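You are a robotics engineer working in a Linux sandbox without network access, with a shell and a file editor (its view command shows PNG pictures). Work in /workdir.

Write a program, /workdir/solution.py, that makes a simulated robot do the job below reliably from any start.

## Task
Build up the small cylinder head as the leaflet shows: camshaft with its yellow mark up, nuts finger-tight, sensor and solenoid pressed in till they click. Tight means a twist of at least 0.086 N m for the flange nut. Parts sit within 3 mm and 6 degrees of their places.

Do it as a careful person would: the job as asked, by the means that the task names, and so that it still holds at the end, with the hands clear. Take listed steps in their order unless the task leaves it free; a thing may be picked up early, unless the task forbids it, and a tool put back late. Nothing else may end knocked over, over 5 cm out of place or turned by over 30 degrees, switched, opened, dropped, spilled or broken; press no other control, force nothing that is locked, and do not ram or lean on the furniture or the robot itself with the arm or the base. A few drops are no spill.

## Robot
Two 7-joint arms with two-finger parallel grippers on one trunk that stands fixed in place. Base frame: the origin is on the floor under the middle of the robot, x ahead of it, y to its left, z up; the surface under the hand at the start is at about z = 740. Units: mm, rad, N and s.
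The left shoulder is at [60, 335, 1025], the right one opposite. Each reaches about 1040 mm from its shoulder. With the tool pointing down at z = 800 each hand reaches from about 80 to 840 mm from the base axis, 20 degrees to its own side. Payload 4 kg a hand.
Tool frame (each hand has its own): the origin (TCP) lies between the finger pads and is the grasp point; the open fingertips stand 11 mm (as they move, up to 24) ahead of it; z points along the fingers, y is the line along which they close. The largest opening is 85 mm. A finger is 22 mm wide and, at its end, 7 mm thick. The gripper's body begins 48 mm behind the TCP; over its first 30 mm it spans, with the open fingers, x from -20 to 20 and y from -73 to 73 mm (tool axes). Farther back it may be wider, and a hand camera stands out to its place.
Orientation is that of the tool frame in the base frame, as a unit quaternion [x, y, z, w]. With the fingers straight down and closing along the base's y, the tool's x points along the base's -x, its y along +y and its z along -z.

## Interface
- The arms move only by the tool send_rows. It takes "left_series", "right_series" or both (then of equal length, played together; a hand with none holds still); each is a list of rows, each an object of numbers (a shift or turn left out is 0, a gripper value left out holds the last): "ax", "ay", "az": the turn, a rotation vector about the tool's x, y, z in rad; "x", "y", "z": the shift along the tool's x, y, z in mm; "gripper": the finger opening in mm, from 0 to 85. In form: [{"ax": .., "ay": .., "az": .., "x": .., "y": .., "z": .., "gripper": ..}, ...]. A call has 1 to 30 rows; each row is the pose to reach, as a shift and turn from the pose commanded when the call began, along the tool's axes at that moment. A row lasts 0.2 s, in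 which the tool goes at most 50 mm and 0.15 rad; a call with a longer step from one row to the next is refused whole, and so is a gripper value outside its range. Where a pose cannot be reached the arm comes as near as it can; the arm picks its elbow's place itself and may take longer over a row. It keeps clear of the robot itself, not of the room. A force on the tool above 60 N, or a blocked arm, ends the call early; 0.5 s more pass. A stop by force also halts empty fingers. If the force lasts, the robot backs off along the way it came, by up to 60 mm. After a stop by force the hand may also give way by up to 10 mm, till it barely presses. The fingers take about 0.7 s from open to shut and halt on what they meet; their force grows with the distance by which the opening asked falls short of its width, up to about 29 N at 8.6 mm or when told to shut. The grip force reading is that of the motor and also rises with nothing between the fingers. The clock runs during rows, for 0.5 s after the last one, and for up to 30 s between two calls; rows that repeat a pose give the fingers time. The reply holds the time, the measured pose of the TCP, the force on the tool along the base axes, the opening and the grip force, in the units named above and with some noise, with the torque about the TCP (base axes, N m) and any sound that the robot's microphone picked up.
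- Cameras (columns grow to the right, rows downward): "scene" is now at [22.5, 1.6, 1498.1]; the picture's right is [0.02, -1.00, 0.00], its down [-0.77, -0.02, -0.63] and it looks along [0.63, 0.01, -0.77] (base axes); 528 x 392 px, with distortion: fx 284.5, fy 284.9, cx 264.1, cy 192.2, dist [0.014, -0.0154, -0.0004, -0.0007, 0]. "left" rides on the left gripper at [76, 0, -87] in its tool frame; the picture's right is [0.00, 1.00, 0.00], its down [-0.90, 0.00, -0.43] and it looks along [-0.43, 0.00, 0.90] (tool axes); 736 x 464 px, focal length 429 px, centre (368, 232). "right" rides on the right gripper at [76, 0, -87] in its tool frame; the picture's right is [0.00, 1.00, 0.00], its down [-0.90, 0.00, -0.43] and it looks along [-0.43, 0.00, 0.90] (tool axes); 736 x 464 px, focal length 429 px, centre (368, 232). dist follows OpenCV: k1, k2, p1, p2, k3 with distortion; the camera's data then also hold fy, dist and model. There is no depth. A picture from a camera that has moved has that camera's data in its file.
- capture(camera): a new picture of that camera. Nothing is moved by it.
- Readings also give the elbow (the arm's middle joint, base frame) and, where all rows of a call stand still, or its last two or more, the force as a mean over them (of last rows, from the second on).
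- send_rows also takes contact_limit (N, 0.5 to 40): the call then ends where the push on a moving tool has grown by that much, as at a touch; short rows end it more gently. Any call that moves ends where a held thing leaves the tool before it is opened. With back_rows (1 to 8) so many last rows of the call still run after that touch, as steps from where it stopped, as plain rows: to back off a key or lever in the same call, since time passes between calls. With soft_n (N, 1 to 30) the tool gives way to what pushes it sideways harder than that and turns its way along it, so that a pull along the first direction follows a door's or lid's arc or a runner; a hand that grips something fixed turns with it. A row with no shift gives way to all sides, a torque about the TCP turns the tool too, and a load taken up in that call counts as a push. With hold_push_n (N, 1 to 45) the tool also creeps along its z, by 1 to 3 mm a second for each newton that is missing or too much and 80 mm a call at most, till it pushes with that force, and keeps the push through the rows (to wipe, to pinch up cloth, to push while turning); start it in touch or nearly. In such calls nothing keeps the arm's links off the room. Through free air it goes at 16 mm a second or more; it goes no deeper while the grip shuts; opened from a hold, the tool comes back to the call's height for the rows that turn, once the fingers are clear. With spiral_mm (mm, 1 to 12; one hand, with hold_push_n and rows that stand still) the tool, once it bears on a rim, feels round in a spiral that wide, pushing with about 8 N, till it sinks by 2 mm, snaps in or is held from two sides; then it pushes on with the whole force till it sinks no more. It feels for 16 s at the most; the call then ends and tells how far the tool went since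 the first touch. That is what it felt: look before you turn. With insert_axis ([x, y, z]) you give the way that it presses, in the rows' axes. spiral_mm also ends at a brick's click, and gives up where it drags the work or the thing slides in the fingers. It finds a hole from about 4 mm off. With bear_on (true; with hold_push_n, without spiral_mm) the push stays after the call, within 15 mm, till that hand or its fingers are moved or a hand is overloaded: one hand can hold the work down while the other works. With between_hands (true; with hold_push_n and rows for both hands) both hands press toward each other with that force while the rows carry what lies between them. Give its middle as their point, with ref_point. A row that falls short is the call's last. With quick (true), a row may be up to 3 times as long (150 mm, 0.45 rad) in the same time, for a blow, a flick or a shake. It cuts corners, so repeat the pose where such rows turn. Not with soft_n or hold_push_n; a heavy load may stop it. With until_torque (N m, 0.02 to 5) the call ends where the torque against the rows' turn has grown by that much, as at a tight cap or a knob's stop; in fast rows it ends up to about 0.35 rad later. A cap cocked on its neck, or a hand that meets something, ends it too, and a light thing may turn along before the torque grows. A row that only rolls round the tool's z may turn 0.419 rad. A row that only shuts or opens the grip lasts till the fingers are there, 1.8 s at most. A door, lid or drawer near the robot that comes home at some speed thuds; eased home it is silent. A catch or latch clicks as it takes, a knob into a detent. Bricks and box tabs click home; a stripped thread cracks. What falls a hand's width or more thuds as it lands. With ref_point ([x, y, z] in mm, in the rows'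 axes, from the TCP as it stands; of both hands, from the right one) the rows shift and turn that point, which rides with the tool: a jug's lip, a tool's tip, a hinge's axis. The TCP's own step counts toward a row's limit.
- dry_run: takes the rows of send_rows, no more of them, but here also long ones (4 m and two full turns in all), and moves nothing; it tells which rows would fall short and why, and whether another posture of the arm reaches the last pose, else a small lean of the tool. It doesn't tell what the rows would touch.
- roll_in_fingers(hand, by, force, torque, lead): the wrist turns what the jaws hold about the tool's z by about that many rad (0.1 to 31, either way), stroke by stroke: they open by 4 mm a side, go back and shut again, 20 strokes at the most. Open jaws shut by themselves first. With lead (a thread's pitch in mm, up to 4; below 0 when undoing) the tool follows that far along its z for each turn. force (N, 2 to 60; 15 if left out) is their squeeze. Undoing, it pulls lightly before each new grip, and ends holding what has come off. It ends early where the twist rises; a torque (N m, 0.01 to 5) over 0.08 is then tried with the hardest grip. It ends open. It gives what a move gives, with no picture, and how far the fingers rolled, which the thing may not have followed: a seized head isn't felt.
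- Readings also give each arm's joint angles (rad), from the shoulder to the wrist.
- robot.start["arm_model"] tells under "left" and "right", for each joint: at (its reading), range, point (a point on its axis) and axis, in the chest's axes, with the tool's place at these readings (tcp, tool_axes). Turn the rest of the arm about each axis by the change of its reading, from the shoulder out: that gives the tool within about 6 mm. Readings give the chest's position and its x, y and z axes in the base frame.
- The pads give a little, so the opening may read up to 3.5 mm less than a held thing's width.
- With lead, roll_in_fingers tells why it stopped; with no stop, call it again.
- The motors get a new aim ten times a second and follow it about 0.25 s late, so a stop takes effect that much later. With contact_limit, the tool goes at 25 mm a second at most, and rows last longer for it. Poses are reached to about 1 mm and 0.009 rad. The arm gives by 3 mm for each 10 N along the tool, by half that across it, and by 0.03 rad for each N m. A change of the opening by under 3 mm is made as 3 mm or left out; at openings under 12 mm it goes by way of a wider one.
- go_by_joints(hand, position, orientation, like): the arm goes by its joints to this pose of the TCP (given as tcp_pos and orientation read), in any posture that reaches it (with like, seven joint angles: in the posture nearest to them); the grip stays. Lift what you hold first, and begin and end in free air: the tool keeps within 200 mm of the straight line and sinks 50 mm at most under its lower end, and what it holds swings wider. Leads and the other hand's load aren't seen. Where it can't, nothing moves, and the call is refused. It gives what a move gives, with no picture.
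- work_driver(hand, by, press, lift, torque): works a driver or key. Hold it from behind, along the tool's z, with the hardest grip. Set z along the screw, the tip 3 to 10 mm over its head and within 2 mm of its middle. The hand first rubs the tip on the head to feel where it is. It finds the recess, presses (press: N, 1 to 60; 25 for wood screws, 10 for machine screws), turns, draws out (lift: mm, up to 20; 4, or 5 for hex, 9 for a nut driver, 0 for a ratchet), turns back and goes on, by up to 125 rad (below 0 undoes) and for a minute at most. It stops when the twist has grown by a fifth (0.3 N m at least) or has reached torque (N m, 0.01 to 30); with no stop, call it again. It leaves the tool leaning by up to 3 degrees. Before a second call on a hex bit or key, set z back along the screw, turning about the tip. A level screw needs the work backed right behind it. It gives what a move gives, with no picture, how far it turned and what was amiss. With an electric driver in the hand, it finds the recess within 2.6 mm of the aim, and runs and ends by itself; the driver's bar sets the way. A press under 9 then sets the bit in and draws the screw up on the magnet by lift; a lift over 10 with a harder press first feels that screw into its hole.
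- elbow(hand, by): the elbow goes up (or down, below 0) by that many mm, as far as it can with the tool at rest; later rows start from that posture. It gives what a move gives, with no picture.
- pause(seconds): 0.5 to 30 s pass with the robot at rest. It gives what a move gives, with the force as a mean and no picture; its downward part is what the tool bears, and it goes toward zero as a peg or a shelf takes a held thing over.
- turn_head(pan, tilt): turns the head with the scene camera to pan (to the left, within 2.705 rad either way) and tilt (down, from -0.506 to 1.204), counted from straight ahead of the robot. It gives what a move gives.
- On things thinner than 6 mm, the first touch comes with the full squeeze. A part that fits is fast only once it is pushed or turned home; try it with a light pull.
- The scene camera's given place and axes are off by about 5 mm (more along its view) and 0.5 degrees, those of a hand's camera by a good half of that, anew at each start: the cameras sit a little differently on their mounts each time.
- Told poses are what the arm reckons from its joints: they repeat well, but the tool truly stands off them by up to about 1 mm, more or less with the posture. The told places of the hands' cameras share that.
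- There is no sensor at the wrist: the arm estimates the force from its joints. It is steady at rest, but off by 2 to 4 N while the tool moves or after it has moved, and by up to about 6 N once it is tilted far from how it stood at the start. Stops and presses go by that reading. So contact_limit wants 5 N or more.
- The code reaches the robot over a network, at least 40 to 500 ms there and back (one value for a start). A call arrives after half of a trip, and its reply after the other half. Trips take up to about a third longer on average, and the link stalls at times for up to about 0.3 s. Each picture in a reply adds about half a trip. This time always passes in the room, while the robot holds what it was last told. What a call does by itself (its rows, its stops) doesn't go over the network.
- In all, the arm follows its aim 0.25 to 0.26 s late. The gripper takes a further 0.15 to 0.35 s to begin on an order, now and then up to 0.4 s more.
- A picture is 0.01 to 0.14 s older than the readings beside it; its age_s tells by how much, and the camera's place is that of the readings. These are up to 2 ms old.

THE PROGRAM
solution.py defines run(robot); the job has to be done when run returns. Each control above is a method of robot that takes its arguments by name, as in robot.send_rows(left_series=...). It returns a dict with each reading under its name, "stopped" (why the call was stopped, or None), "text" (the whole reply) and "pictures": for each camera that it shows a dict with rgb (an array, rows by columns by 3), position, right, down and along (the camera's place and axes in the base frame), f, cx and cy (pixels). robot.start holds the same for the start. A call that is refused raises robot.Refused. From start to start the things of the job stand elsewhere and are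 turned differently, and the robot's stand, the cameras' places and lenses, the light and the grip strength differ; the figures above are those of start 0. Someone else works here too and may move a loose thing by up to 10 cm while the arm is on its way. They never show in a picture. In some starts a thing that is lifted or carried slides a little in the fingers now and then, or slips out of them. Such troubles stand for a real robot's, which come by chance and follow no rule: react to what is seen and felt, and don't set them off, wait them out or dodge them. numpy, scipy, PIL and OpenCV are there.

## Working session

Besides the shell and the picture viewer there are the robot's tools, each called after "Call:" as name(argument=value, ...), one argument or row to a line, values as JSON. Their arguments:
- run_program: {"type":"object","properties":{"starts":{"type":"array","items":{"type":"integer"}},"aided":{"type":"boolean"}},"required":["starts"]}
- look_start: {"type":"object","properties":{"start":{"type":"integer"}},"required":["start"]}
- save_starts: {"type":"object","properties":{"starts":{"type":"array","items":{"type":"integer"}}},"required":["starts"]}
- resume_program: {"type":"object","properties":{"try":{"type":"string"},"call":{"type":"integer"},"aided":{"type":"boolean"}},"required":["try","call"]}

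Start 0 reads:
time: 0.0
left_tcp_pos: [430.1, 162.2, 1079.6]
left_orientation: [0.0, 1.0, 0.0, -0.001]
left_force: [0.0, 0.0, 0.0]
left_wrist_torque: [0.0, 0.0, 0.0]
left_finger_gap: 85.2
left_grip_force: 0.1
left_joint angles: [-0.021, 0.283, -0.6, 1.471, 0.159, 1.438, 2.559]
left_elbow: [173.9, 339.0, 1429.9]
right_tcp_pos: [444.1, -312.0, 1063.5]
right_orientation: [-0.001, 1.0, 0.001, -0.001]
right_force: [0.0, 0.0, 0.0]
right_wrist_torque: [0.0, 0.0, 0.0]
right_finger_gap: 85.2
right_grip_force: 0.0
right_joint angles: [-0.86, 0.583, -1.508, 1.569, 0.579, 1.538, 2.487]
right_elbow: [199.1, -508.8, 1380.0]
chest position: [0.2, 0.1, 1024.7]
chest axes: [[1.0, 0.0004, 0.0], [-0.0004, 1.0, 0.0], [0.0, 0.0, 1.0]]
head pan, tilt: [0.021, 0.887]
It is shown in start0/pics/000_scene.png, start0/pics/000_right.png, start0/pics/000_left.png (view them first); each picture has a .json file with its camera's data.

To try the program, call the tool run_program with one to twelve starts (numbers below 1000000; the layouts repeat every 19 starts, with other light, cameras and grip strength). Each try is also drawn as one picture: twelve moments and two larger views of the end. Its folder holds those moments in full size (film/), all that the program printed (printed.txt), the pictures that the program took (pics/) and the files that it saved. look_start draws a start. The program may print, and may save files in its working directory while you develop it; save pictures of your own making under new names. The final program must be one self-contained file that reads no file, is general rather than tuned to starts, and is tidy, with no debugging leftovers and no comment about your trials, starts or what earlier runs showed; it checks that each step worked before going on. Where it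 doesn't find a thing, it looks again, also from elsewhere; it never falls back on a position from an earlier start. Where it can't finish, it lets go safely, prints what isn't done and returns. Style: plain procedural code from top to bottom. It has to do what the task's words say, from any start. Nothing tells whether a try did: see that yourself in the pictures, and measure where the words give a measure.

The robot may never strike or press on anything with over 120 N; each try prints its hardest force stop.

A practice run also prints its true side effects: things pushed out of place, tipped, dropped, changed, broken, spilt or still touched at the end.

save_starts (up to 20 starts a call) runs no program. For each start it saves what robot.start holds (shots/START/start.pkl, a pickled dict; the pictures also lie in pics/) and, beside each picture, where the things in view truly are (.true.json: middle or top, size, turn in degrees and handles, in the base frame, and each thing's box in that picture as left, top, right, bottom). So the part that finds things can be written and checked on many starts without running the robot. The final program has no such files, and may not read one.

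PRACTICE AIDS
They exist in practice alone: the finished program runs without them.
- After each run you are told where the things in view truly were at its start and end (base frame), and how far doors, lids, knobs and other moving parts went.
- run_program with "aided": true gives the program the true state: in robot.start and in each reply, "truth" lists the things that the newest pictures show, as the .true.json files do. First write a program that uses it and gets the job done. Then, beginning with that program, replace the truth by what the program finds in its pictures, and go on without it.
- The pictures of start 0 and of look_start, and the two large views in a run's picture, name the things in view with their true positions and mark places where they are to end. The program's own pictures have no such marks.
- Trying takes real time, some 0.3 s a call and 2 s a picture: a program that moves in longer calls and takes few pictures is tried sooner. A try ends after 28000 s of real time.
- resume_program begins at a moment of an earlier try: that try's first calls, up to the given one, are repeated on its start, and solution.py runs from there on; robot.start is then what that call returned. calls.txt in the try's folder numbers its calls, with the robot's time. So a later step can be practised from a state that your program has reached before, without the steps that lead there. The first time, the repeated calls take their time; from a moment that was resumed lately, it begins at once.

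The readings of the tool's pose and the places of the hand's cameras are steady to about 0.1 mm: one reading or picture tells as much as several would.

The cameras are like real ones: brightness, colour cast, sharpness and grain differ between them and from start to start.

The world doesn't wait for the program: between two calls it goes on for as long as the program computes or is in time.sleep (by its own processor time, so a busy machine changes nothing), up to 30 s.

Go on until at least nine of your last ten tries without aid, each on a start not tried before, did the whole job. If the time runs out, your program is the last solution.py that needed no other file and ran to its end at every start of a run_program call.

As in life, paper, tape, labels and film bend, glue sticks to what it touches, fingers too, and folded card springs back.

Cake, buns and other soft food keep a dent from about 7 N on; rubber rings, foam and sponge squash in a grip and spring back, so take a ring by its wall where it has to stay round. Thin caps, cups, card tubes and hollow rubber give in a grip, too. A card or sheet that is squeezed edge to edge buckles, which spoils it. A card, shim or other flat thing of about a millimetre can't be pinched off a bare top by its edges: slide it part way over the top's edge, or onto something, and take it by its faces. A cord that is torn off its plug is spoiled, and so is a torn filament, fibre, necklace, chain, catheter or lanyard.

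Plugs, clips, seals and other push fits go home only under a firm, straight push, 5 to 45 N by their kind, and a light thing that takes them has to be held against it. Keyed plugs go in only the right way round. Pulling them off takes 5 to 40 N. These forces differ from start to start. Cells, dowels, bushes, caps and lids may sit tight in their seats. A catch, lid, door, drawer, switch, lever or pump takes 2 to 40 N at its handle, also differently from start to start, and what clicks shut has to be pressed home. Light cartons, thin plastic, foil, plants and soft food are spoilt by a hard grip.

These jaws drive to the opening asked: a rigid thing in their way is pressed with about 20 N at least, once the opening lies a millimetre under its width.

```bash
cd /workdir; ls -laR . | head -50; cat start0/pics/*.json; nproc; free -g; python3 -c "import numpy, scipy, cv2; print(numpy.__version__, scipy.__version__, cv2.__version__)"
```

```text
.:
total 16
drwxr-xr-x  4 agent agent 4096 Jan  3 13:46 .
drwxr-xr-x 22 root  root  4096 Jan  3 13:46 ..
drwxr-xr-x  2 agent agent 4096 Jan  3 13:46 pics
drwxr-xr-x  3 agent agent 4096 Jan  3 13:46 start0

./pics:
total 8
drwxr-xr-x 2 agent agent 4096 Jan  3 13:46 .
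drwxr-xr-x 4 agent agent 4096 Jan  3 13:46 ..

./start0:
total 12
drwxr-xr-x 3 agent agent 4096 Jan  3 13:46 .
drwxr-xr-x 4 agent agent 4096 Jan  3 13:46 ..
drwxr-xr-x 2 agent agent 4096 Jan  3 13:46 pics

./start0/pics:
total 1316
drwxr-xr-x 2 agent agent   4096 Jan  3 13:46 .
drwxr-xr-x 3 agent agent   4096 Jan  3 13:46 ..
-rw-r--r-- 1 agent agent    193 Jan  1  1970 000_left.json
-rw-r--r-- 1 agent agent 503045 Jan  1  1970 000_left.png
-rw-r--r-- 1 agent agent    194 Jan  1  1970 000_right.json
-rw-r--r-- 1 agent agent 509340 Jan  1  1970 000_right.png
-rw-r--r-- 1 agent agent    272 Jan  1  1970 000_scene.json
-rw-r--r-- 1 agent agent 311253 Jan  1  1970 000_scene.png
{"position": [353.8, 162.6, 1166.7], "right": [0.0005, 1.0, 0.0004], "down": [0.9033, -0.0007, 0.4289], "along": [0.4289, 0.0002, -0.9033], "f": 428.8, "cx": 368.0, "cy": 232.0, "age_s": 0.051}{"position": [367.8, -313.1, 1150.9], "right": [-0.0007, 1.0, 0.0012], "down": [0.9033, 0.0001, 0.4289], "along": [0.4289, 0.0013, -0.9033], "f": 428.8, "cx": 368.0, "cy": 232.0, "age_s": 0.035}{"position": [22.5, 1.6, 1498.1], "right": [0.0218, -0.9998, 0.0], "down": [-0.7745, -0.0169, -0.6324], "along": [0.6322, 0.0138, -0.7747], "f": 284.5, "cx": 264.1, "cy": 192.2, "fy": 284.9, "dist": [0.014, -0.0154, -0.0004, -0.0007, 0], "model": "radial", "age_s": 0.033}2
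               total        used        free      shared  buff/cache   available
Mem:               3           0           3           0           0           3
Swap:              0           0           0
2.3.5 1.16.1 4.12.0
```

View /workdir/start0/pics/000_scene.png

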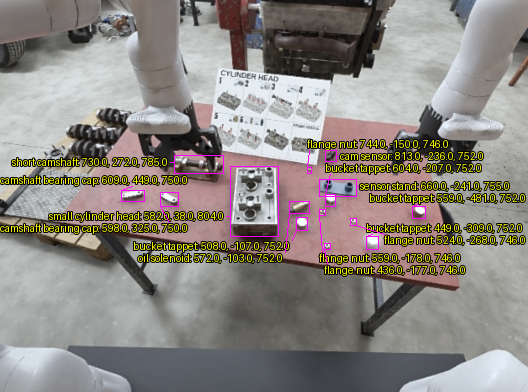

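View /workdir/start0/pics/000_right.png

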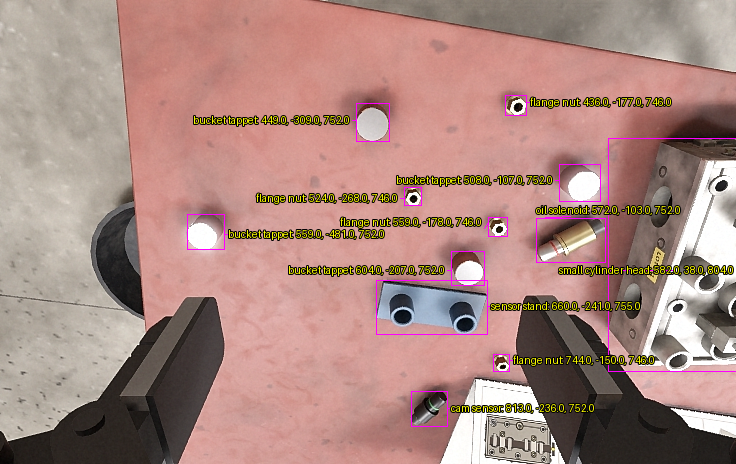

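View /workdir/start0/pics/000_left.png

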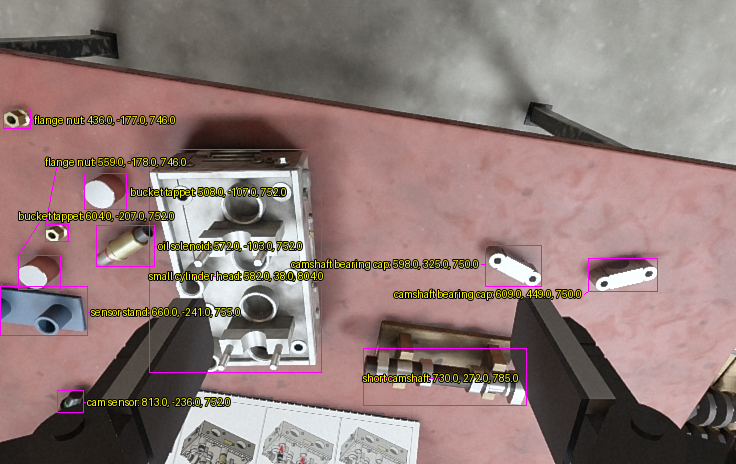

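Call:
save_starts(
  starts=[0,1,2,3,4,5,6,7,8,9,10,11,12,13,14,15,16,17,18],
)

```text
shots/0: start.pkl, pics/000_scene.true.json, pics/000_right.true.json, pics/000_left.true.json
shots/1: start.pkl, pics/000_scene.true.json, pics/000_right.true.json, pics/000_left.true.json
shots/2: start.pkl, pics/000_scene.true.json, pics/000_right.true.json, pics/000_left.true.json
shots/3: start.pkl, pics/000_scene.true.json, pics/000_right.true.json, pics/000_left.true.json
shots/4: start.pkl, pics/000_scene.true.json, pics/000_right.true.json, pics/000_left.true.json
shots/5: start.pkl, pics/000_scene.true.json, pics/000_right.true.json, pics/000_left.true.json
shots/6: start.pkl, pics/000_scene.true.json, pics/000_right.true.json, pics/000_left.true.json
shots/7: start.pkl, pics/000_scene.true.json, pics/000_right.true.json, pics/000_left.true.json
shots/8: start.pkl, pics/000_scene.true.json, pics/000_right.true.json, pics/000_left.true.json
shots/9: start.pkl, pics/000_scene.true.json, pics/000_right.true.json, pics/000_left.true.json
shots/10: start.pkl, pics/000_scene.true.json, pics/000_right.true.json, pics/000_left.true.json
shots/11: start.pkl, pics/000_scene.true.json, pics/000_right.true.json, pics/000_left.true.json
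shots/12: start.pkl, pics/000_scene.true.json, pics/000_right.true.json, pics/000_left.true.json
shots/13: start.pkl, pics/000_scene.true.json, pics/000_right.true.json, pics/000_left.true.json
shots/14: start.pkl, pics/000_scene.true.json, pics/000_right.true.json, pics/000_left.true.json
shots/15: start.pkl, pics/000_scene.true.json, pics/000_right.true.json, pics/000_left.true.json
shots/16: start.pkl, pics/000_scene.true.json, pics/000_right.true.json, pics/000_left.true.json
shots/17: start.pkl, pics/000_scene.true.json, pics/000_right.true.json, pics/000_left.true.json
shots/18: start.pkl, pics/000_scene.true.json, pics/000_right.true.json, pics/000_left.true.json
```

Call:
look_start(
  start=1,
)

```text
time: 0.0
left_tcp_pos: [489.3, 236.8, 1018.0]
left_orientation: [0.0, 1.0, 0.0, 0.0]
left_force: [0.0, 0.0, 0.0]
left_wrist_torque: [0.0, 0.0, 0.0]
left_finger_gap: 85.3
left_grip_force: 0.0
left_joint angles: [-0.529, 0.686, -1.34, 1.511, 0.668, 1.471, 2.316]
left_elbow: [280.1, 470.9, 1355.1]
right_tcp_pos: [444.9, -116.1, 1037.2]
right_orientation: [0.0, 1.0, 0.0, 0.0]
right_force: [0.0, 0.0, 0.0]
right_wrist_torque: [0.0, 0.0, 0.0]
right_finger_gap: 85.3
right_grip_force: 0.1
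right_joint angles: [0.157, 0.374, -0.504, 1.477, 0.182, 1.339, 2.468]
right_elbow: [209.9, -313.1, 1418.0]
chest position: [-0.2, -0.1, 1024.9]
chest axes: [[1.0, 0.0, 0.0], [0.0, 1.0, 0.0], [0.0, 0.0, 1.0]]
head pan, tilt: [0.145, 0.949]
pictures: runs/002_start1/pics/000_scene.png, runs/002_start1/pics/000_right.png, runs/002_start1/pics/000_left.png
```

```bash
cd /workdir; ls -R shots/0 runs; cat shots/0/pics/000_scene.true.json; echo; python3 -c "
import pickle
d=pickle.load(open('shots/0/start.pkl','rb'))
for k,v in d.items():
    if k=='pictures':
        for c,p in v.items(): print(c,{a:(b.shape if hasattr(b,'shape') and a=='rgb' else b) for a,b in p.items()})
    else: print(k,':',v)
"
```

```text
runs:
002_start1

runs/002_start1:
pics

runs/002_start1/pics:
000_left.json
000_left.png
000_right.json
000_right.png
000_scene.json
000_scene.png

shots/0:
pics
start.pkl

shots/0/pics:
000_left.json
000_left.png
000_left.true.json
000_right.json
000_right.png
000_right.true.json
000_scene.json
000_scene.png
000_scene.true.json
{"time_s": 0.0, "things": [{"name": "small cylinder head", "centre": [582.0, 38.0, 804.0], "size": [224.0, 132.0, 127.0], "yaw": 1.0, "tilt": 0, "foot_top_z": [740.0, 867.0], "box": [230, 166, 278, 236]}, {"name": "bucket tappet", "centre": [604.0, -207.0, 752.0], "size": [30.0, 30.0, 24.0], "yaw": -79.0, "tilt": 0, "foot_top_z": [740.0, 764.0], "box": [325, 194, 335, 206]}, {"name": "bucket tappet", "centre": [508.0, -107.0, 752.0], "size": [30.0, 30.0, 24.0], "yaw": -90.0, "tilt": 0, "foot_top_z": [740.0, 764.0], "box": [296, 217, 307, 230]}, {"name": "bucket tappet", "centre": [559.0, -481.0, 752.0], "size": [30.0, 30.0, 24.0], "yaw": -10.0, "tilt": 0, "foot_top_z": [740.0, 764.0], "box": [412, 206, 425, 218]}, {"name": "bucket tappet",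 "centre": [449.0, -309.0, 752.0], "size": [30.0, 30.0, 24.0], "yaw": -23.0, "tilt": 0, "foot_top_z": [740.0, 764.0], "box": [366, 236, 378, 249]}, {"name": "short camshaft", "centre": [730.0, 272.0, 785.0], "size": [230.0, 45.0, 42.0], "yaw": -99.0, "tilt": 0, "foot_top_z": [764.0, 806.0], "handles": [[728.0, 257.0, 785.0]], "box": [174, 155, 223, 173]}, {"name": "camshaft bearing cap", "centre": [609.0, 449.0, 750.0], "size": [18.0, 66.0, 20.0], "yaw": 16.0, "tilt": 0, "foot_top_z": [740.0, 760.0], "box": [121, 190, 144, 201]}, {"name": "camshaft bearing cap", "centre": [598.0, 325.0, 750.0], "size": [18.0, 66.0, 20.0], "yaw": 151.0, "tilt": 0, "foot_top_z": [740.0, 760.0], "box": [160, 192, 178, 206]}, {"name": "flange nut", "centre": [744.0, -150.0, 746.0], "size": [17.0, 15.0, 12.0], "yaw": -52.0, "tilt": 0, "foot_top_z": [740.0, 752.0], "box": [307, 167, 311, 173]}, {"name": "flange nut", "centre": [524.0, -268.0, 746.0], "size": [17.0, 15.0, 12.0], "yaw": -171.0, "tilt": 0, "foot_top_z": [740.0, 752.0], "box": [350, 218, 356, 225]}, {"name": "flange nut", "centre": [559.0, -178.0, 746.0], "size": [17.0, 15.0, 12.0], "yaw": -172.0, "tilt": 0, "foot_top_z": [740.0, 752.0], "box": [319, 209, 325, 215]}, {"name": "flange nut", "centre": [436.0, -177.0, 746.0], "size": [17.0, 15.0, 12.0], "yaw": 21.0, "tilt": 0, "foot_top_z": [740.0, 752.0], "box": [324, 243, 330, 249]}, {"name": "cam sensor", "centre": [813.0, -236.0, 752.0], "size": [25.0, 25.0, 56.0], "yaw": 34.0, "tilt": 93, "foot_top_z": [737.0, 767.0], "box": [325, 150, 336, 161]}, {"name": "oil solenoid", "centre": [572.0, -103.0, 752.0], "size": [25.0, 25.0, 68.0], "yaw": -152.0, "tilt": 92, "foot_top_z": [734.0, 771.0], "box": [289, 201, 309, 213]}, {"name": "sensor stand", "centre": [660.0, -241.0, 755.0], "size":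 [120.0, 50.0, 31.0], "yaw": -99.0, "tilt": 0, "foot_top_z": [740.0, 771.0], "box": [319, 179, 356, 196]}]}
stopped : None
text : time: 0.0
left_tcp_pos: [430.1, 162.2, 1079.6]
left_orientation: [0.0, 1.0, 0.0, -0.001]
left_force: [0.0, 0.0, 0.0]
left_wrist_torque: [0.0, 0.0, 0.0]
left_finger_gap: 85.2
left_grip_force: 0.1
left_joint angles: [-0.021, 0.283, -0.6, 1.471, 0.159, 1.438, 2.559]
left_elbow: [173.9, 339.0, 1429.9]
right_tcp_pos: [444.1, -312.0, 1063.5]
right_orientation: [-0.001, 1.0, 0.001, -0.001]
right_force: [0.0, 0.0, 0.0]
right_wrist_torque: [0.0, 0.0, 0.0]
right_finger_gap: 85.2
right_grip_force: 0.0
right_joint angles: [-0.86, 0.583, -1.508, 1.569, 0.579, 1.538, 2.487]
right_elbow: [199.1, -508.8, 1380.0]
chest position: [0.2, 0.1, 1024.7]
chest axes: [[1.0, 0.0004, 0.0], [-0.0004, 1.0, 0.0], [0.0, 0.0, 1.0]]
head pan, tilt: [0.021, 0.887]
time : 0.0
left_tcp_pos : [430.1, 162.2, 1079.6]
left_orientation : [0.0, 1.0, 0.0, -0.001]
left_force : [0.0, 0.0, 0.0]
left_wrist_torque : [0.0, 0.0, 0.0]
left_finger_gap : 85.2
left_grip_force : 0.1
left_joint angles : [-0.021, 0.283, -0.6, 1.471, 0.159, 1.438, 2.559]
left_elbow : [173.9, 339.0, 1429.9]
right_tcp_pos : [444.1, -312.0, 1063.5]
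right_orientation : [-0.001, 1.0, 0.001, -0.001]
right_force : [0.0, 0.0, 0.0]
right_wrist_torque : [0.0, 0.0, 0.0]
right_finger_gap : 85.2
right_grip_force : 0.0
right_joint angles : [-0.86, 0.583, -1.508, 1.569, 0.579, 1.538, 2.487]
right_elbow : [199.1, -508.8, 1380.0]
chest position : [0.2, 0.1, 1024.7]
chest axes : [[1.0, 0.0004, 0.0], [-0.0004, 1.0, 0.0], [0.0, 0.0, 1.0]]
head pan, tilt : [0.021, 0.887]
scene {'position': array([  22.5,    1.6, 1498.1]), 'right': array([ 0.0218, -0.9998,  0.    ]), 'down': array([-0.7745, -0.0169, -0.6324]), 'along': array([ 0.6322,  0.0138, -0.7747]), 'f': 284.5, 'cx': 264.1, 'cy': 192.2, 'fy': 284.9, 'dist': array([ 0.014 , -0.0154, -0.0004, -0.0007,  0.    ]), 'model': 'radial', 'age_s': 0.033, 'rgb': (392, 528, 3)}
right {'position': array([ 367.8, -313.1, 1150.9]), 'right': array([-7.0e-04,  1.0e+00,  1.2e-03]), 'down': array([9.033e-01, 1.000e-04, 4.289e-01]), 'along': array([ 0.4289,  0.0013, -0.9033]), 'f': 428.8, 'cx': 368.0, 'cy': 232.0, 'age_s': 0.035, 'rgb': (464, 736, 3)}
left {'position': array([ 353.8,  162.6, 1166.7]), 'right': array([5.e-04, 1.e+00, 4.e-04]), 'down': array([ 9.033e-01, -7.000e-04,  4.289e-01]), 'along': array([ 4.289e-01,  2.000e-04, -9.033e-01]), 'f': 428.8, 'cx': 368.0, 'cy': 232.0, 'age_s': 0.051, 'rgb': (464, 736, 3)}
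arm_model : {'left': {'at': [-0.02025, 0.28257, -0.59987, 1.47131, 0.15952, 1.43815, 2.559], 'range': [[-3.05433, 3.05433], [-2.19911, 2.19911], [-3.05433, 3.05433], [0.03491, 2.53073], [-3.05433, 3.05433], [-2.04204, 2.04204], [-3.05433, 3.05433]], 'point': [[60.0, 330.0, -128.4], [59.9, 335.4, 0.0], [118.4, 342.9, 202.0], [173.7, 338.8, 405.1], [342.8, 219.8, 378.2], [430.4, 161.9, 364.1], [430.1, 161.9, 196.6]], 'axis': [[0.0, 0.0, -1.0], [-0.0202, 0.9998, 0.0], [0.2787, 0.0056, 0.9604], [0.5254, 0.8362, -0.1574], [0.8276, -0.5451, -0.1336], [0.5501, 0.8351, 0.0001], [-0.0012, 0.0009, -1.0]], 'slides': [False, False, False, False, False, False, False], 'tcp': [430.0, 162.1, 54.6], 'tool_axes': [[-1.0, -0.0001, 0.0012], [-0.0001, 1.0, 0.0009], [-0.0012, 0.0009, -1.0]]}, 'right': {'at': [-0.86115, 0.58242, -1.50831, 1.56853, 0.57962, 1.53833, 2.48675], 'range': [[-3.05433, 3.05433], [-2.19911, 2.19911], [-3.05433, 3.05433], [0.03491, 2.53073], [-3.05433, 3.05433], [-2.04204, 2.04204], [-3.05433, 3.05433]], 'point': [[60.0, -330.0, -128.4], [55.9, -333.5, 0.0], [126.5, -425.4, 175.7], [198.7, -508.9, 354.9], [360.6, -377.5, 351.6], [444.4, -312.8, 348.2], [444.1, -312.4, 180.7]], 'axis': [[0.0, 0.0, 1.0], [0.7586, 0.6516, 0.0], [-0.3584, 0.4172, -0.8351], [-0.4957, 0.673, 0.549], [-0.7919, -0.6098, 0.0325], [-0.6101, 0.7923, 0.0018], [0.0012, -0.0014, 1.0]], 'slides': [False, False, False, False, False, False, False], 'tcp': [443.9, -312.2, 38.7], 'tool_axes': [[-1.0, -0.0014, 0.0012], [-0.0014, 1.0, 0.0014], [-0.0012, 0.0014, -1.0]]}}
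```

View /workdir/runs/002_start1/pics/000_scene.png

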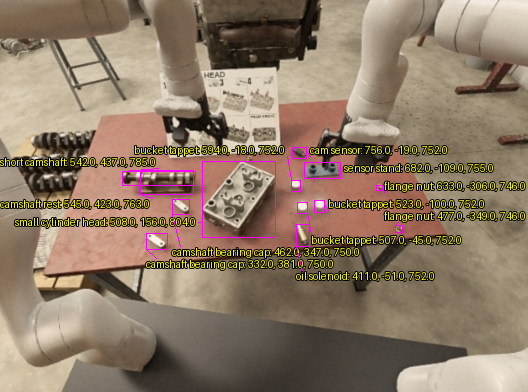

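```bash
cd /workdir; cat > /tmp/tab.py <<'E'
import json,glob
for s in range(19):
    seen={}
    for c in ['scene','left','right']:
        for t in json.load(open(f'shots/{s}/pics/000_{c}.true.json'))['things']:
            seen[(t['name'],tuple(t['centre']))]=t
    print('== start',s)
    from collections import defaultdict
    g=defaultdict(list)
    for (n,c),t in seen.items(): g[n].append(t)
    for n in sorted(g):
        print('  ',n,g[n][0]['size'],' '.join(f"({t['centre'][0]:.0f},{t['centre'][1]:.0f},{t['centre'][2]:.0f} y{t['yaw']:.0f} t{t['tilt']})" for t in g[n]))
E
python3 /tmp/tab.py
python3 -c "
import cv2,numpy as np
ims=[cv2.imread(f'shots/{s}/pics/000_scene.png') for s in range(19)]
print([i.shape for i in ims])
ims=[cv2.resize(i,(528,392)) for i in ims]+[np.zeros((392,528,3),np.uint8)]*5
for k in range(2):
  cv2.imwrite(f'/tmp/m{k}.png',np.vstack([np.hstack(ims[k*12+r*3:k*12+r*3+3]) for r in range(4 if k==0 else 3)]))
"
```

```text
== start 0
   bucket tappet [30.0, 30.0, 24.0] (604,-207,752 y-79 t0) (508,-107,752 y-90 t0) (559,-481,752 y-10 t0) (449,-309,752 y-23 t0)
   cam sensor [25.0, 25.0, 56.0] (813,-236,752 y34 t93)
   camshaft bearing cap [18.0, 66.0, 20.0] (609,449,750 y16 t0) (598,325,750 y151 t0)
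   flange nut [17.0, 15.0, 12.0] (744,-150,746 y-52 t0) (524,-268,746 y-171 t0) (559,-178,746 y-172 t0) (436,-177,746 y21 t0)
   oil solenoid [25.0, 25.0, 68.0] (572,-103,752 y-152 t92)
   sensor stand [120.0, 50.0, 31.0] (660,-241,755 y-99 t0)
   short camshaft [230.0, 45.0, 42.0] (730,272,785 y-99 t0)
   small cylinder head [224.0, 132.0, 127.0] (582,38,804 y1 t0)
== start 1
   bucket tappet [30.0, 30.0, 24.0] (594,-18,752 y-108 t0) (756,-287,752 y-49 t0) (523,-100,752 y60 t0) (507,-45,752 y-15 t0)
   cam sensor [25.0, 25.0, 56.0] (756,-19,752 y-92 t93)
   camshaft bearing cap [18.0, 66.0, 20.0] (462,347,750 y149 t0) (332,381,750 y-24 t0)
   camshaft rest [170.0, 70.0, 46.0] (545,423,763 y-81 t0)
   flange nut [17.0, 15.0, 12.0] (703,160,746 y-119 t0) (477,-349,746 y168 t0) (827,-141,746 y-46 t0) (633,-306,746 y-56 t0)
   oil solenoid [25.0, 25.0, 68.0] (411,-51,752 y123 t92)
   sensor stand [120.0, 50.0, 31.0] (682,-109,755 y-76 t0)
   short camshaft [230.0, 45.0, 42.0] (542,437,785 y-81 t0)
   small cylinder head [224.0, 132.0, 127.0] (508,156,804 y158 t0)
== start 2
   bucket tappet [30.0, 30.0, 24.0] (425,173,752 y-100 t0) (466,-364,752 y19 t0) (693,-231,752 y-156 t0) (401,-399,752 y25 t0)
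   cam sensor [25.0, 25.0, 56.0] (683,-150,752 y59 t93)
   camshaft bearing cap [18.0, 66.0, 20.0] (348,342,750 y19 t0) (479,107,750 y-54 t0)
   camshaft rest [170.0, 70.0, 46.0] (559,333,763 y-103 t0)
   flange nut [17.0, 15.0, 12.0] (547,-487,746 y31 t0) (534,-317,746 y-147 t0) (737,-313,746 y5 t0) (566,-229,746 y-143 t0)
   oil solenoid [25.0, 25.0, 68.0] (483,-251,752 y141 t92)
   sensor stand [120.0, 50.0, 31.0] (621,-248,755 y-85 t0)
   short camshaft [230.0, 45.0, 42.0] (562,348,785 y-103 t0)
   small cylinder head [224.0, 132.0, 127.0] (488,-51,804 y-1 t0)
== start 3
   bucket tappet [30.0, 30.0, 24.0] (334,-19,752 y-114 t0) (302,-75,752 y-149 t0) (368,-171,752 y88 t0) (390,92,752 y103 t0)
   cam sensor [25.0, 25.0, 56.0] (559,-293,752 y52 t93)
   camshaft bearing cap [18.0, 66.0, 20.0] (308,285,750 y138 t0) (411,179,750 y1 t0)
   camshaft rest [170.0, 70.0, 46.0] (535,375,763 y-61 t0)
   flange nut [17.0, 15.0, 12.0] (508,-56,746 y105 t0) (618,36,746 y128 t0) (598,-77,746 y-4 t0) (462,-120,746 y104 t0)
   oil solenoid [25.0, 25.0, 68.0] (385,-76,752 y79 t92)
   sensor stand [120.0, 50.0, 31.0] (540,-148,755 y-90 t0)
   short camshaft [230.0, 45.0, 42.0] (528,388,785 y-61 t0)
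   small cylinder head [224.0, 132.0, 127.0] (511,130,804 y-93 t0)
== start 4
   bucket tappet [30.0, 30.0, 24.0] (381,203,752 y59 t0) (288,-319,752 y-157 t0) (539,-112,752 y-13 t0) (363,-133,752 y59 t0)
   cam sensor [25.0, 25.0, 56.0] (637,-297,752 y-141 t93)
   camshaft bearing cap [18.0, 66.0, 20.0] (451,273,750 y-12 t0) (372,69,750 y-127 t0)
   camshaft rest [170.0, 70.0, 46.0] (530,322,763 y-96 t0)
   flange nut [17.0, 15.0, 12.0] (414,-450,746 y-48 t0) (516,-302,746 y-143 t0) (601,-99,746 y-165 t0) (374,-26,746 y101 t0)
   oil solenoid [25.0, 25.0, 68.0] (442,-203,752 y-122 t92)
   sensor stand [120.0, 50.0, 31.0] (532,-215,755 y-99 t0)
   short camshaft [230.0, 45.0, 42.0] (532,337,785 y-96 t0)
   small cylinder head [224.0, 132.0, 127.0] (524,81,804 y-94 t0)
== start 5
   bucket tappet [30.0, 30.0, 24.0] (458,-189,752 y170 t0) (359,-17,752 y79 t0) (298,-297,752 y124 t0) (418,-57,752 y132 t0)
   cam sensor [25.0, 25.0, 56.0] (395,-139,752 y58 t93)
   camshaft bearing cap [18.0, 66.0, 20.0] (347,177,750 y131 t0) (384,413,750 y129 t0)
   camshaft rest [170.0, 70.0, 46.0] (579,401,763 y-88 t0)
   flange nut [17.0, 15.0, 12.0] (562,-84,746 y-107 t0) (406,183,746 y-162 t0) (390,-304,746 y-121 t0) (423,-5,746 y-97 t0)
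   oil solenoid [25.0, 25.0, 68.0] (326,-215,752 y65 t92)
   sensor stand [120.0, 50.0, 31.0] (530,-168,755 y-94 t0)
   short camshaft [230.0, 45.0, 42.0] (578,416,785 y-88 t0)
   small cylinder head [224.0, 132.0, 127.0] (542,146,804 y-110 t0)
== start 6
   bucket tappet [30.0, 30.0, 24.0] (376,202,752 y92 t0) (444,-269,752 y164 t0) (469,-436,752 y-163 t0) (469,-199,752 y-51 t0)
   cam sensor [25.0, 25.0, 56.0] (359,120,752 y15 t93)
   camshaft bearing cap [18.0, 66.0, 20.0] (391,290,750 y123 t0) (369,454,750 y-61 t0)
   camshaft rest [170.0, 70.0, 46.0] (513,402,763 y-82 t0)
   flange nut [17.0, 15.0, 12.0] (586,218,746 y69 t0) (390,-296,746 y72 t0) (369,6,746 y-172 t0) (446,-129,746 y55 t0)
   leaflet [420.0, 254.0, 218.0] (767,105,849 y-84 t0)
   oil solenoid [25.0, 25.0, 68.0] (696,-302,752 y-62 t92)
   short camshaft [230.0, 45.0, 42.0] (511,417,785 y-82 t0)
   small cylinder head [224.0, 132.0, 127.0] (495,105,804 y96 t0)
== start 7
   bucket tappet [30.0, 30.0, 24.0] (498,-135,752 y104 t0) (439,109,752 y11 t0) (685,-286,752 y-149 t0) (425,-149,752 y-88 t0)
   cam sensor [25.0, 25.0, 56.0] (472,-320,752 y-167 t93)
   camshaft bearing cap [18.0, 66.0, 20.0] (520,360,750 y165 t0) (616,346,750 y148 t0)
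   camshaft rest [170.0, 70.0, 46.0] (757,335,763 y-91 t0)
   flange nut [17.0, 15.0, 12.0] (362,-78,746 y57 t0) (421,-236,746 y-103 t0) (529,-353,746 y15 t0) (689,-110,746 y-106 t0)
   oil solenoid [25.0, 25.0, 68.0] (715,24,752 y-11 t92)
   sensor stand [120.0, 50.0, 31.0] (600,-194,755 y-103 t0)
   short camshaft [230.0, 45.0, 42.0] (757,350,785 y-91 t0)
   small cylinder head [224.0, 132.0, 127.0] (569,74,804 y-117 t0)
== start 8
   bucket tappet [30.0, 30.0, 24.0] (517,-77,752 y-89 t0) (735,-88,752 y16 t0) (695,-376,752 y170 t0) (628,-183,752 y-174 t0)
   cam sensor [25.0, 25.0, 56.0] (843,-220,752 y-59 t93)
   camshaft bearing cap [18.0, 66.0, 20.0] (484,407,750 y177 t0) (431,124,750 y-53 t0)
   camshaft rest [170.0, 70.0, 46.0] (585,294,763 y-76 t0)
   flange nut [17.0, 15.0, 12.0] (618,-128,746 y-158 t0) (574,-149,746 y102 t0) (535,-161,746 y-147 t0) (688,-258,746 y-34 t0)
   oil solenoid [25.0, 25.0, 68.0] (694,-475,752 y-165 t92)
   sensor stand [120.0, 50.0, 31.0] (762,-239,755 y-76 t0)
   short camshaft [230.0, 45.0, 42.0] (582,309,785 y-76 t0)
   small cylinder head [224.0, 132.0, 127.0] (628,49,804 y111 t0)
== start 9
   bucket tappet [30.0, 30.0, 24.0] (534,4,752 y-175 t0) (810,-8,752 y71 t0) (787,-256,752 y-2 t0) (681,-222,752 y-133 t0)
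   cam sensor [25.0, 25.0, 56.0] (544,-223,752 y122 t93)
   camshaft bearing cap [18.0, 66.0, 20.0] (698,195,750 y129 t0) (454,400,750 y-74 t0)
   camshaft rest [170.0, 70.0, 46.0] (647,326,763 y-90 t0)
   flange nut [17.0, 15.0, 12.0] (650,132,746 y68 t0) (606,23,746 y155 t0) (554,-91,746 y79 t0) (493,-95,746 y-157 t0)
   oil solenoid [25.0, 25.0, 68.0] (574,-135,752 y105 t92)
   short camshaft [230.0, 45.0, 42.0] (647,341,785 y-90 t0)
   small cylinder head [224.0, 132.0, 127.0] (502,241,804 y99 t0)
== start 10
   bucket tappet [30.0, 30.0, 24.0] (544,-166,752 y127 t0) (791,-140,752 y169 t0) (702,-126,752 y-9 t0) (453,-86,752 y150 t0)
   cam sensor [25.0, 25.0, 56.0] (418,-277,752 y-160 t93)
   camshaft bearing cap [18.0, 66.0, 20.0] (561,255,750 y90 t0) (467,376,750 y-175 t0)
   flange nut [17.0, 15.0, 12.0] (553,-258,746 y47 t0) (504,1,746 y129 t0) (357,-97,746 y-171 t0)
   oil solenoid [25.0, 25.0, 68.0] (573,-91,752 y-148 t92)
   sensor stand [120.0, 50.0, 31.0] (618,-156,755 y-90 t0)
   short camshaft [230.0, 45.0, 42.0] (605,454,785 y-82 t0)
   small cylinder head [224.0, 132.0, 127.0] (556,127,804 y177 t0)
== start 11
   bucket tappet [30.0, 30.0, 24.0] (353,184,752 y160 t0) (536,-350,752 y-90 t0) (625,-262,752 y31 t0) (464,-407,752 y-46 t0)
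   cam sensor [25.0, 25.0, 56.0] (304,-100,752 y110 t93)
   camshaft bearing cap [18.0, 66.0, 20.0] (356,51,750 y29 t0) (586,157,750 y96 t0)
   flange nut [17.0, 15.0, 12.0] (487,-306,746 y155 t0) (405,-337,746 y47 t0) (431,-266,746 y-147 t0) (586,-422,746 y77 t0)
   leaflet [420.0, 254.0, 218.0] (794,49,849 y-85 t0)
   oil solenoid [25.0, 25.0, 68.0] (511,-514,752 y-24 t92)
   sensor stand [120.0, 50.0, 31.0] (560,-243,755 y-86 t0)
   short camshaft [230.0, 45.0, 42.0] (405,339,785 y-119 t0)
   small cylinder head [224.0, 132.0, 127.0] (495,-17,804 y-80 t0)
== start 12
   bucket tappet [30.0, 30.0, 24.0] (481,-166,752 y-120 t0) (364,-88,752 y116 t0) (595,-300,752 y-115 t0) (449,-83,752 y-11 t0)
   cam sensor [25.0, 25.0, 56.0] (399,17,752 y124 t93)
   camshaft bearing cap [18.0, 66.0, 20.0] (685,255,750 y-106 t0) (537,406,750 y13 t0)
   camshaft rest [170.0, 70.0, 46.0] (717,402,763 y-103 t0)
   flange nut [17.0, 15.0, 12.0] (648,-80,746 y92 t0) (527,171,746 y170 t0) (420,-182,746 y109 t0) (332,-241,746 y-3 t0)
   oil solenoid [25.0, 25.0, 68.0] (490,114,752 y53 t92)
   sensor stand [120.0, 50.0, 31.0] (577,-156,755 y-104 t0)
   short camshaft [230.0, 45.0, 42.0] (721,417,785 y-103 t0)
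   small cylinder head [224.0, 132.0, 127.0] (613,90,804 y80 t0)
== start 13
   bucket tappet [30.0, 30.0, 24.0] (785,-331,752 y-142 t0) (478,-343,752 y-26 t0) (561,-205,752 y-178 t0) (496,-154,752 y-136 t0)
   cam sensor [25.0, 25.0, 56.0] (421,-207,752 y-83 t93)
   camshaft bearing cap [18.0, 66.0, 20.0] (597,186,750 y121 t0) (409,-18,750 y-86 t0)
   camshaft rest [170.0, 70.0, 46.0] (505,216,763 y-86 t0)
   flange nut [17.0, 15.0, 12.0] (450,-271,746 y-13 t0) (476,-59,746 y-8 t0) (616,-426,746 y-87 t0) (532,-482,746 y-154 t0)
   oil solenoid [25.0, 25.0, 68.0] (604,-295,758 y42 t92)
   sensor stand [120.0, 50.0, 31.0] (622,-300,755 y-101 t0)
   short camshaft [230.0, 45.0, 42.0] (504,231,785 y-86 t0)
   small cylinder head [224.0, 132.0, 127.0] (604,-36,804 y-76 t0)
== start 14
   bucket tappet [30.0, 30.0, 24.0] (689,11,752 y120 t0) (622,-53,752 y57 t0) (619,-315,752 y135 t0) (733,-191,752 y-116 t0)
   cam sensor [25.0, 25.0, 56.0] (762,-42,753 y61 t95)
   camshaft bearing cap [18.0, 66.0, 20.0] (462,385,750 y-151 t0) (507,309,750 y95 t0)
   flange nut [17.0, 15.0, 12.0] (708,-313,746 y122 t0) (551,-307,746 y-4 t0) (888,-213,746 y-165 t0) (689,-69,746 y116 t0)
   oil solenoid [25.0, 25.0, 68.0] (787,135,752 y12 t92)
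   short camshaft [230.0, 45.0, 42.0] (694,450,785 y-94 t0)
   small cylinder head [224.0, 132.0, 127.0] (607,159,804 y-135 t0)
== start 15
   bucket tappet [30.0, 30.0, 24.0] (330,-106,752 y-52 t0) (367,144,752 y-94 t0) (349,-306,752 y124 t0) (460,-171,752 y84 t0)
   cam sensor [25.0, 25.0, 56.0] (389,-34,752 y103 t93)
   camshaft bearing cap [18.0, 66.0, 20.0] (284,337,750 y25 t0) (662,344,750 y-176 t0)
   camshaft rest [170.0, 70.0, 46.0] (405,403,763 y-106 t0)
   flange nut [17.0, 15.0, 12.0] (471,-261,746 y72 t0) (443,-113,746 y21 t0) (584,-313,746 y-154 t0) (581,-157,746 y-127 t0)
   oil solenoid [25.0, 25.0, 68.0] (584,-37,752 y12 t92)
   sensor stand [120.0, 50.0, 31.0] (520,-174,755 y-91 t0)
   short camshaft [230.0, 45.0, 42.0] (409,417,785 y-106 t0)
   small cylinder head [224.0, 132.0, 127.0] (474,125,804 y85 t0)
== start 16
   bucket tappet [30.0, 30.0, 24.0] (419,-12,752 y-177 t0) (727,-297,752 y-84 t0) (541,-315,752 y43 t0) (446,-362,752 y-140 t0)
   cam sensor [25.0, 25.0, 56.0] (530,-224,752 y-10 t93)
   camshaft bearing cap [18.0, 66.0, 20.0] (676,354,750 y136 t0) (595,159,750 y-142 t0)
   camshaft rest [170.0, 70.0, 46.0] (449,279,763 y-90 t0)
   flange nut [17.0, 15.0, 12.0] (714,-206,746 y97 t0) (435,-317,746 y-144 t0) (664,-100,746 y-9 t0) (695,-422,746 y97 t0)
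   oil solenoid [25.0, 25.0, 68.0] (481,-234,752 y111 t92)
   sensor stand [120.0, 50.0, 31.0] (648,-284,755 y-83 t0)
   short camshaft [230.0, 45.0, 42.0] (449,294,785 y-90 t0)
   small cylinder head [224.0, 132.0, 127.0] (533,-32,804 y-78 t0)
== start 17
   bucket tappet [30.0, 30.0, 24.0] (649,0,752 y74 t0) (392,130,752 y-75 t0) (358,-251,752 y-141 t0) (566,-437,752 y-23 t0)
   cam sensor [25.0, 25.0, 56.0] (598,-189,758 y-92 t93)
   camshaft bearing cap [18.0, 66.0, 20.0] (498,248,750 y7 t0) (548,449,750 y-173 t0)
   flange nut [17.0, 15.0, 12.0] (431,19,746 y-84 t0) (504,-97,746 y130 t0) (637,-47,746 y111 t0) (358,-202,746 y-49 t0)
   oil solenoid [25.0, 25.0, 68.0] (483,-261,752 y-78 t92)
   sensor stand [120.0, 50.0, 31.0] (611,-185,755 y-98 t0)
   short camshaft [230.0, 45.0, 42.0] (619,376,785 y-93 t0)
   small cylinder head [224.0, 132.0, 127.0] (545,65,804 y-92 t0)
== start 18
   bucket tappet [30.0, 30.0, 24.0] (563,-155,752 y-150 t0) (503,-178,752 y71 t0) (505,-377,752 y129 t0) (673,-324,752 y-147 t0)
   cam sensor [25.0, 25.0, 56.0] (709,161,752 y-74 t93)
   camshaft bearing cap [18.0, 66.0, 20.0] (489,327,750 y-94 t0) (501,465,750 y34 t0)
   camshaft rest [170.0, 70.0, 46.0] (616,366,763 y-82 t0)
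   flange nut [17.0, 15.0, 12.0] (619,-96,746 y32 t0) (636,-132,746 y-69 t0) (525,-88,746 y124 t0) (836,-284,746 y-51 t0)
   oil solenoid [25.0, 25.0, 68.0] (527,-290,752 y-6 t92)
   sensor stand [120.0, 50.0, 31.0] (711,-198,755 y-82 t0)
   short camshaft [230.0, 45.0, 42.0] (614,381,785 y-82 t0)
   small cylinder head [224.0, 132.0, 127.0] (566,85,804 y77 t0)
[(392, 528, 3), (392, 528, 3), (392, 528, 3), (392, 528, 3), (392, 528, 3), (392, 528, 3), (392, 528, 3), (392, 528, 3), (392, 528, 3), (392, 528, 3), (392, 528, 3), (392, 528, 3), (392, 528, 3), (392, 528, 3), (392, 528, 3), (392, 528, 3), (392, 528, 3), (392, 528, 3), (392, 528, 3)]
```

View /tmp/m0.png

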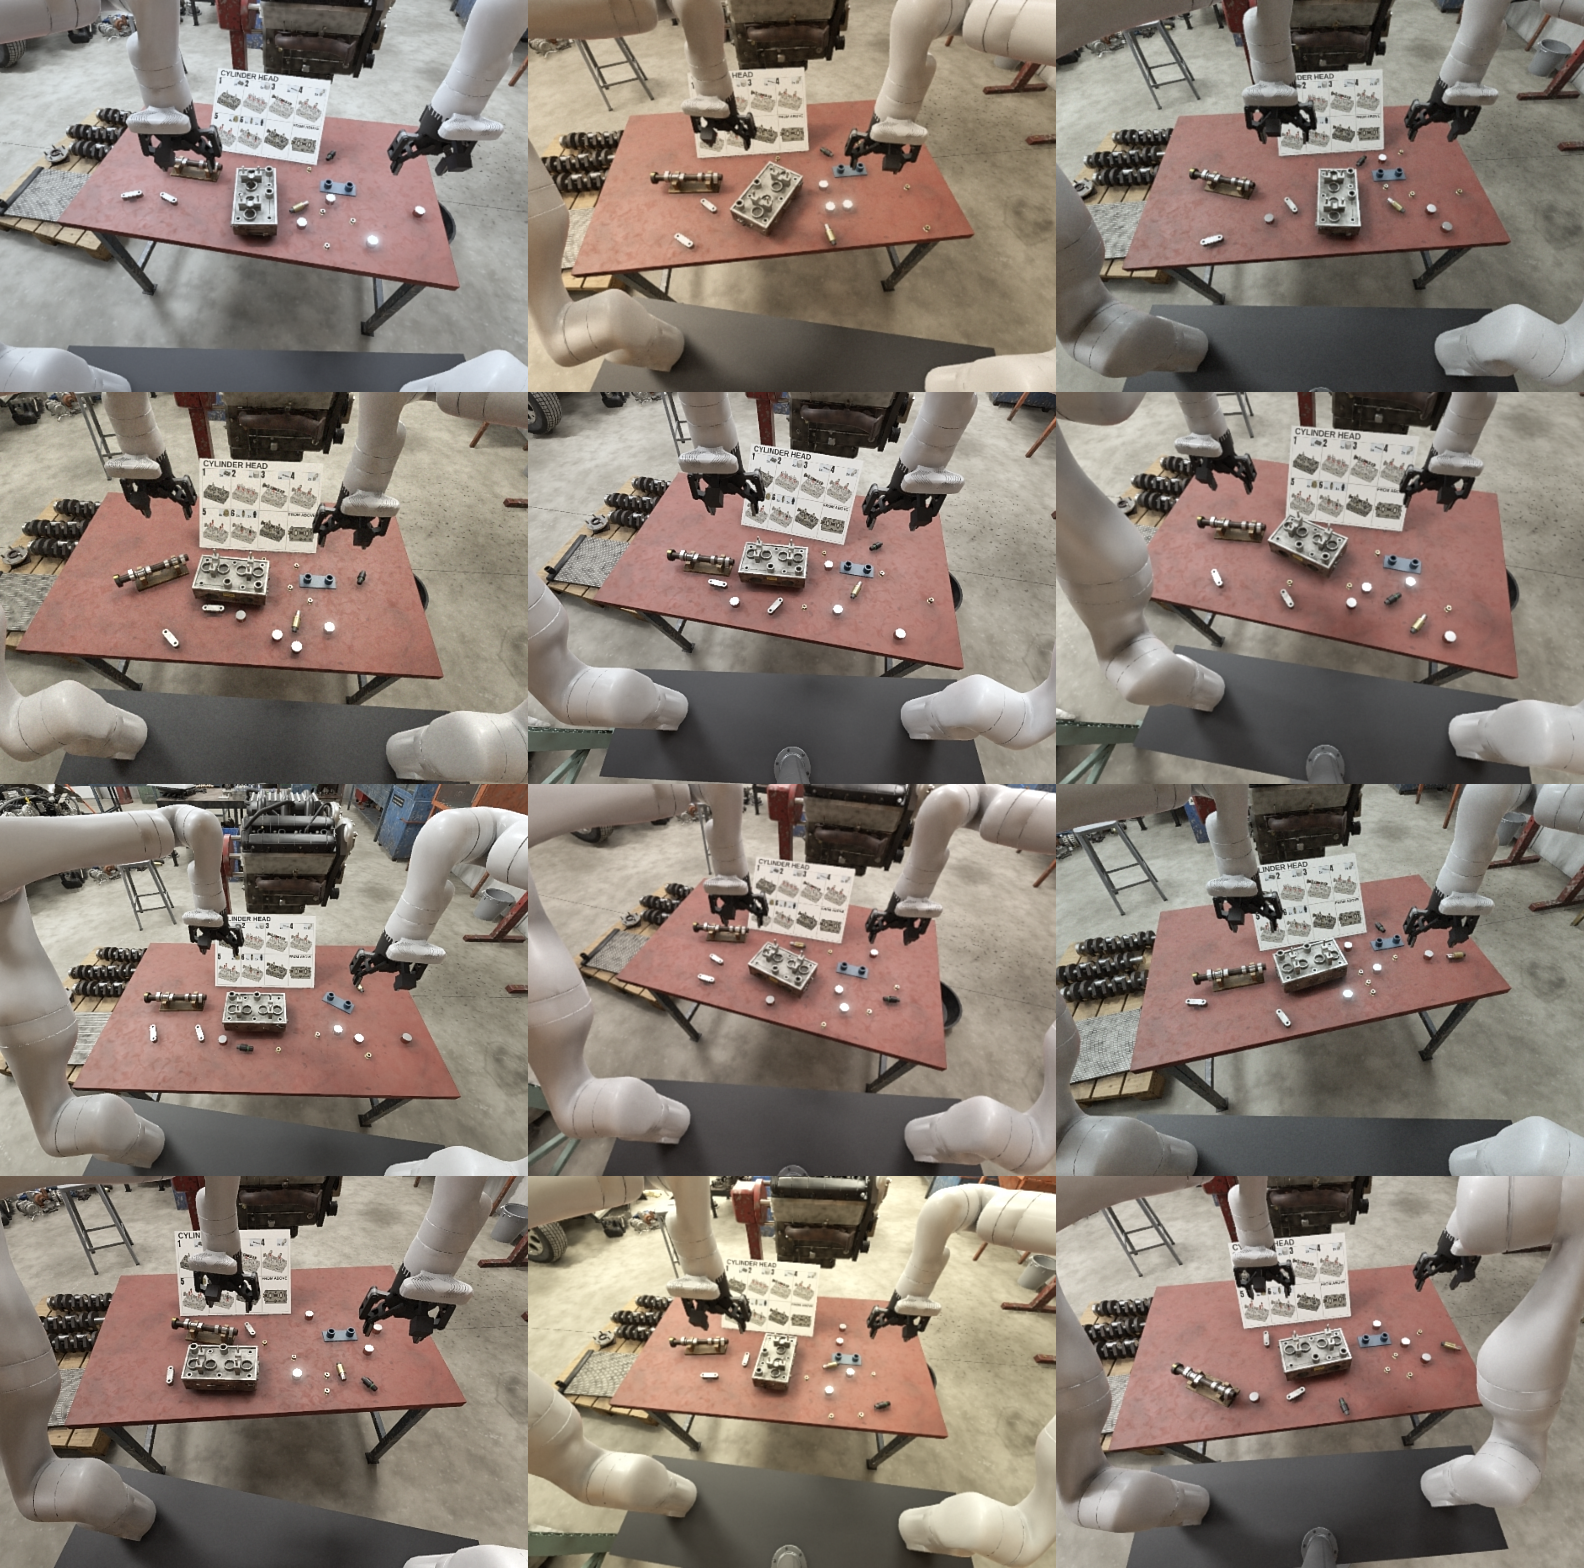

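```bash
mkdir -p /workdir/dev; cd /workdir/dev; cat > base0.py <<'E'
import numpy as np, cv2, pickle
from scipy.spatial.transform import Rotation as Rot
CMD={}
LAST={}
def pose(r,h): return np.array(r[h+'_tcp_pos'],float), Rot.from_quat(r[h+'_orientation']).as_matrix()
def down(yaw):
    c,s=np.cos(yaw),np.sin(yaw)
    return np.array([[c,-s,0],[s,c,0],[0,0,1]])@np.diag([-1.,1,-1])
def init(robot):
    for h in('left','right'): CMD[h]=pose(robot.start,h)
def rows_to(h,p,R,step=45,astep=0.14,grip=None):
    p0,R0=CMD[h]
    d=R0.T@(np.array(p,float)-p0); a=Rot.from_matrix(R0.T@R).as_rotvec()
    n=max(1,int(np.ceil(max(np.linalg.norm(d)/step,np.linalg.norm(a)/astep))))
    rows=[]
    for i in range(1,n+1):
        t=i/n
        r=dict(x=d[0]*t,y=d[1]*t,z=d[2]*t,ax=a[0]*t,ay=a[1]*t,az=a[2]*t)
        r={k:float(v) for k,v in r.items()}
        if grip is not None: r['gripper']=float(grip)
        rows.append(r)
    return rows
def move(robot,h,p,R,step=45,astep=0.14,grip=None,**kw):
    rows=rows_to(h,p,R,step,astep,grip)
    r=robot.send_rows(**{h+'_series':rows},**kw)
    CMD[h]=(np.array(p,float),R)
    q,Q=pose(r,h)
    print('move',h,np.round(p,1),'err',np.round(q-p,1),np.round(Rot.from_matrix(Q@R.T).as_rotvec(),3),'F',r[h+'_force'],'gap',r[h+'_finger_gap'],'stop',r['stopped'],'t',r['time'],list(r.get('pictures',{})))
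    if r['stopped'] or np.linalg.norm(q-p)>5: CMD[h]=(q,Q); print(r['text'])
    return r
CAMP=np.array([76.,0,-87]); CAMR=np.array([[0,1,0],[-0.9033,0,-0.4289],[-0.4289,0,0.9033]]).T
def cam_pose(target,dist,yaw,pitch):
    # pitch: angle of view axis from vertical, towards heading yaw
    c,s=np.cos(yaw),np.sin(yaw)
    Z=np.array([[c,-s,0],[s,c,0],[0,0,1]])
    R=Z@Rot.from_rotvec([0,-(pitch-np.arctan2(0.4289,0.9033)),0]).as_matrix()@np.diag([-1.,1,-1])
    along=R@CAMR[:,2]
    return np.array(target,float)-along*dist-R@CAMP,R
def thing(r,name): return [t for t in r['truth'] if t['name']==name]
E
cat > ex1.py <<'E'
def run(robot):
    init(robot)
    print(robot.start.keys()); print(robot.start['truth'])
    print([m for m in dir(robot) if not m.startswith('_')])
    move(robot,'right',[350,-350,1060],down(0))
    for tgt in ([880,-10,850],):
        p,R=cam_pose(tgt,380,0,0.75)
        r=move(robot,'left',p,R); print(r['text']); print(r['truth'])
        r=robot.capture(camera='left'); print(r['text']); print(r.keys())
    L=thing(r,'leaflet'); print(L)
    c=np.array(L[0]['centre']) if L else np.array([880,-10,850.])
    yaw=np.radians(L[0]['yaw']+90) if L else 0
    u=np.array([-np.sin(yaw),np.cos(yaw),0]); f=np.array([np.cos(yaw),np.sin(yaw),0])
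    v=f*0.76+np.array([0,0,0.65])
    for dv in (70,-70):
        for du in (150,50,-50,-150):
            p,R=cam_pose(c+u*du+v*(dv-25),200,yaw,0.70)
            move(robot,'left',p,R); robot.capture(camera='left')
    move(robot,'left',[600,40,1050],down(0))
    for yaw in (0,-1.57):
      for pitch in (0,0.44):
        p,R=cam_pose([582-30*np.cos(yaw),38-30*np.sin(yaw),820],260,yaw,pitch)
        move(robot,'left',p,R); robot.capture(camera='left')
E
cat base0.py ex1.py > ../solution.py
```

```text
(no output)
```

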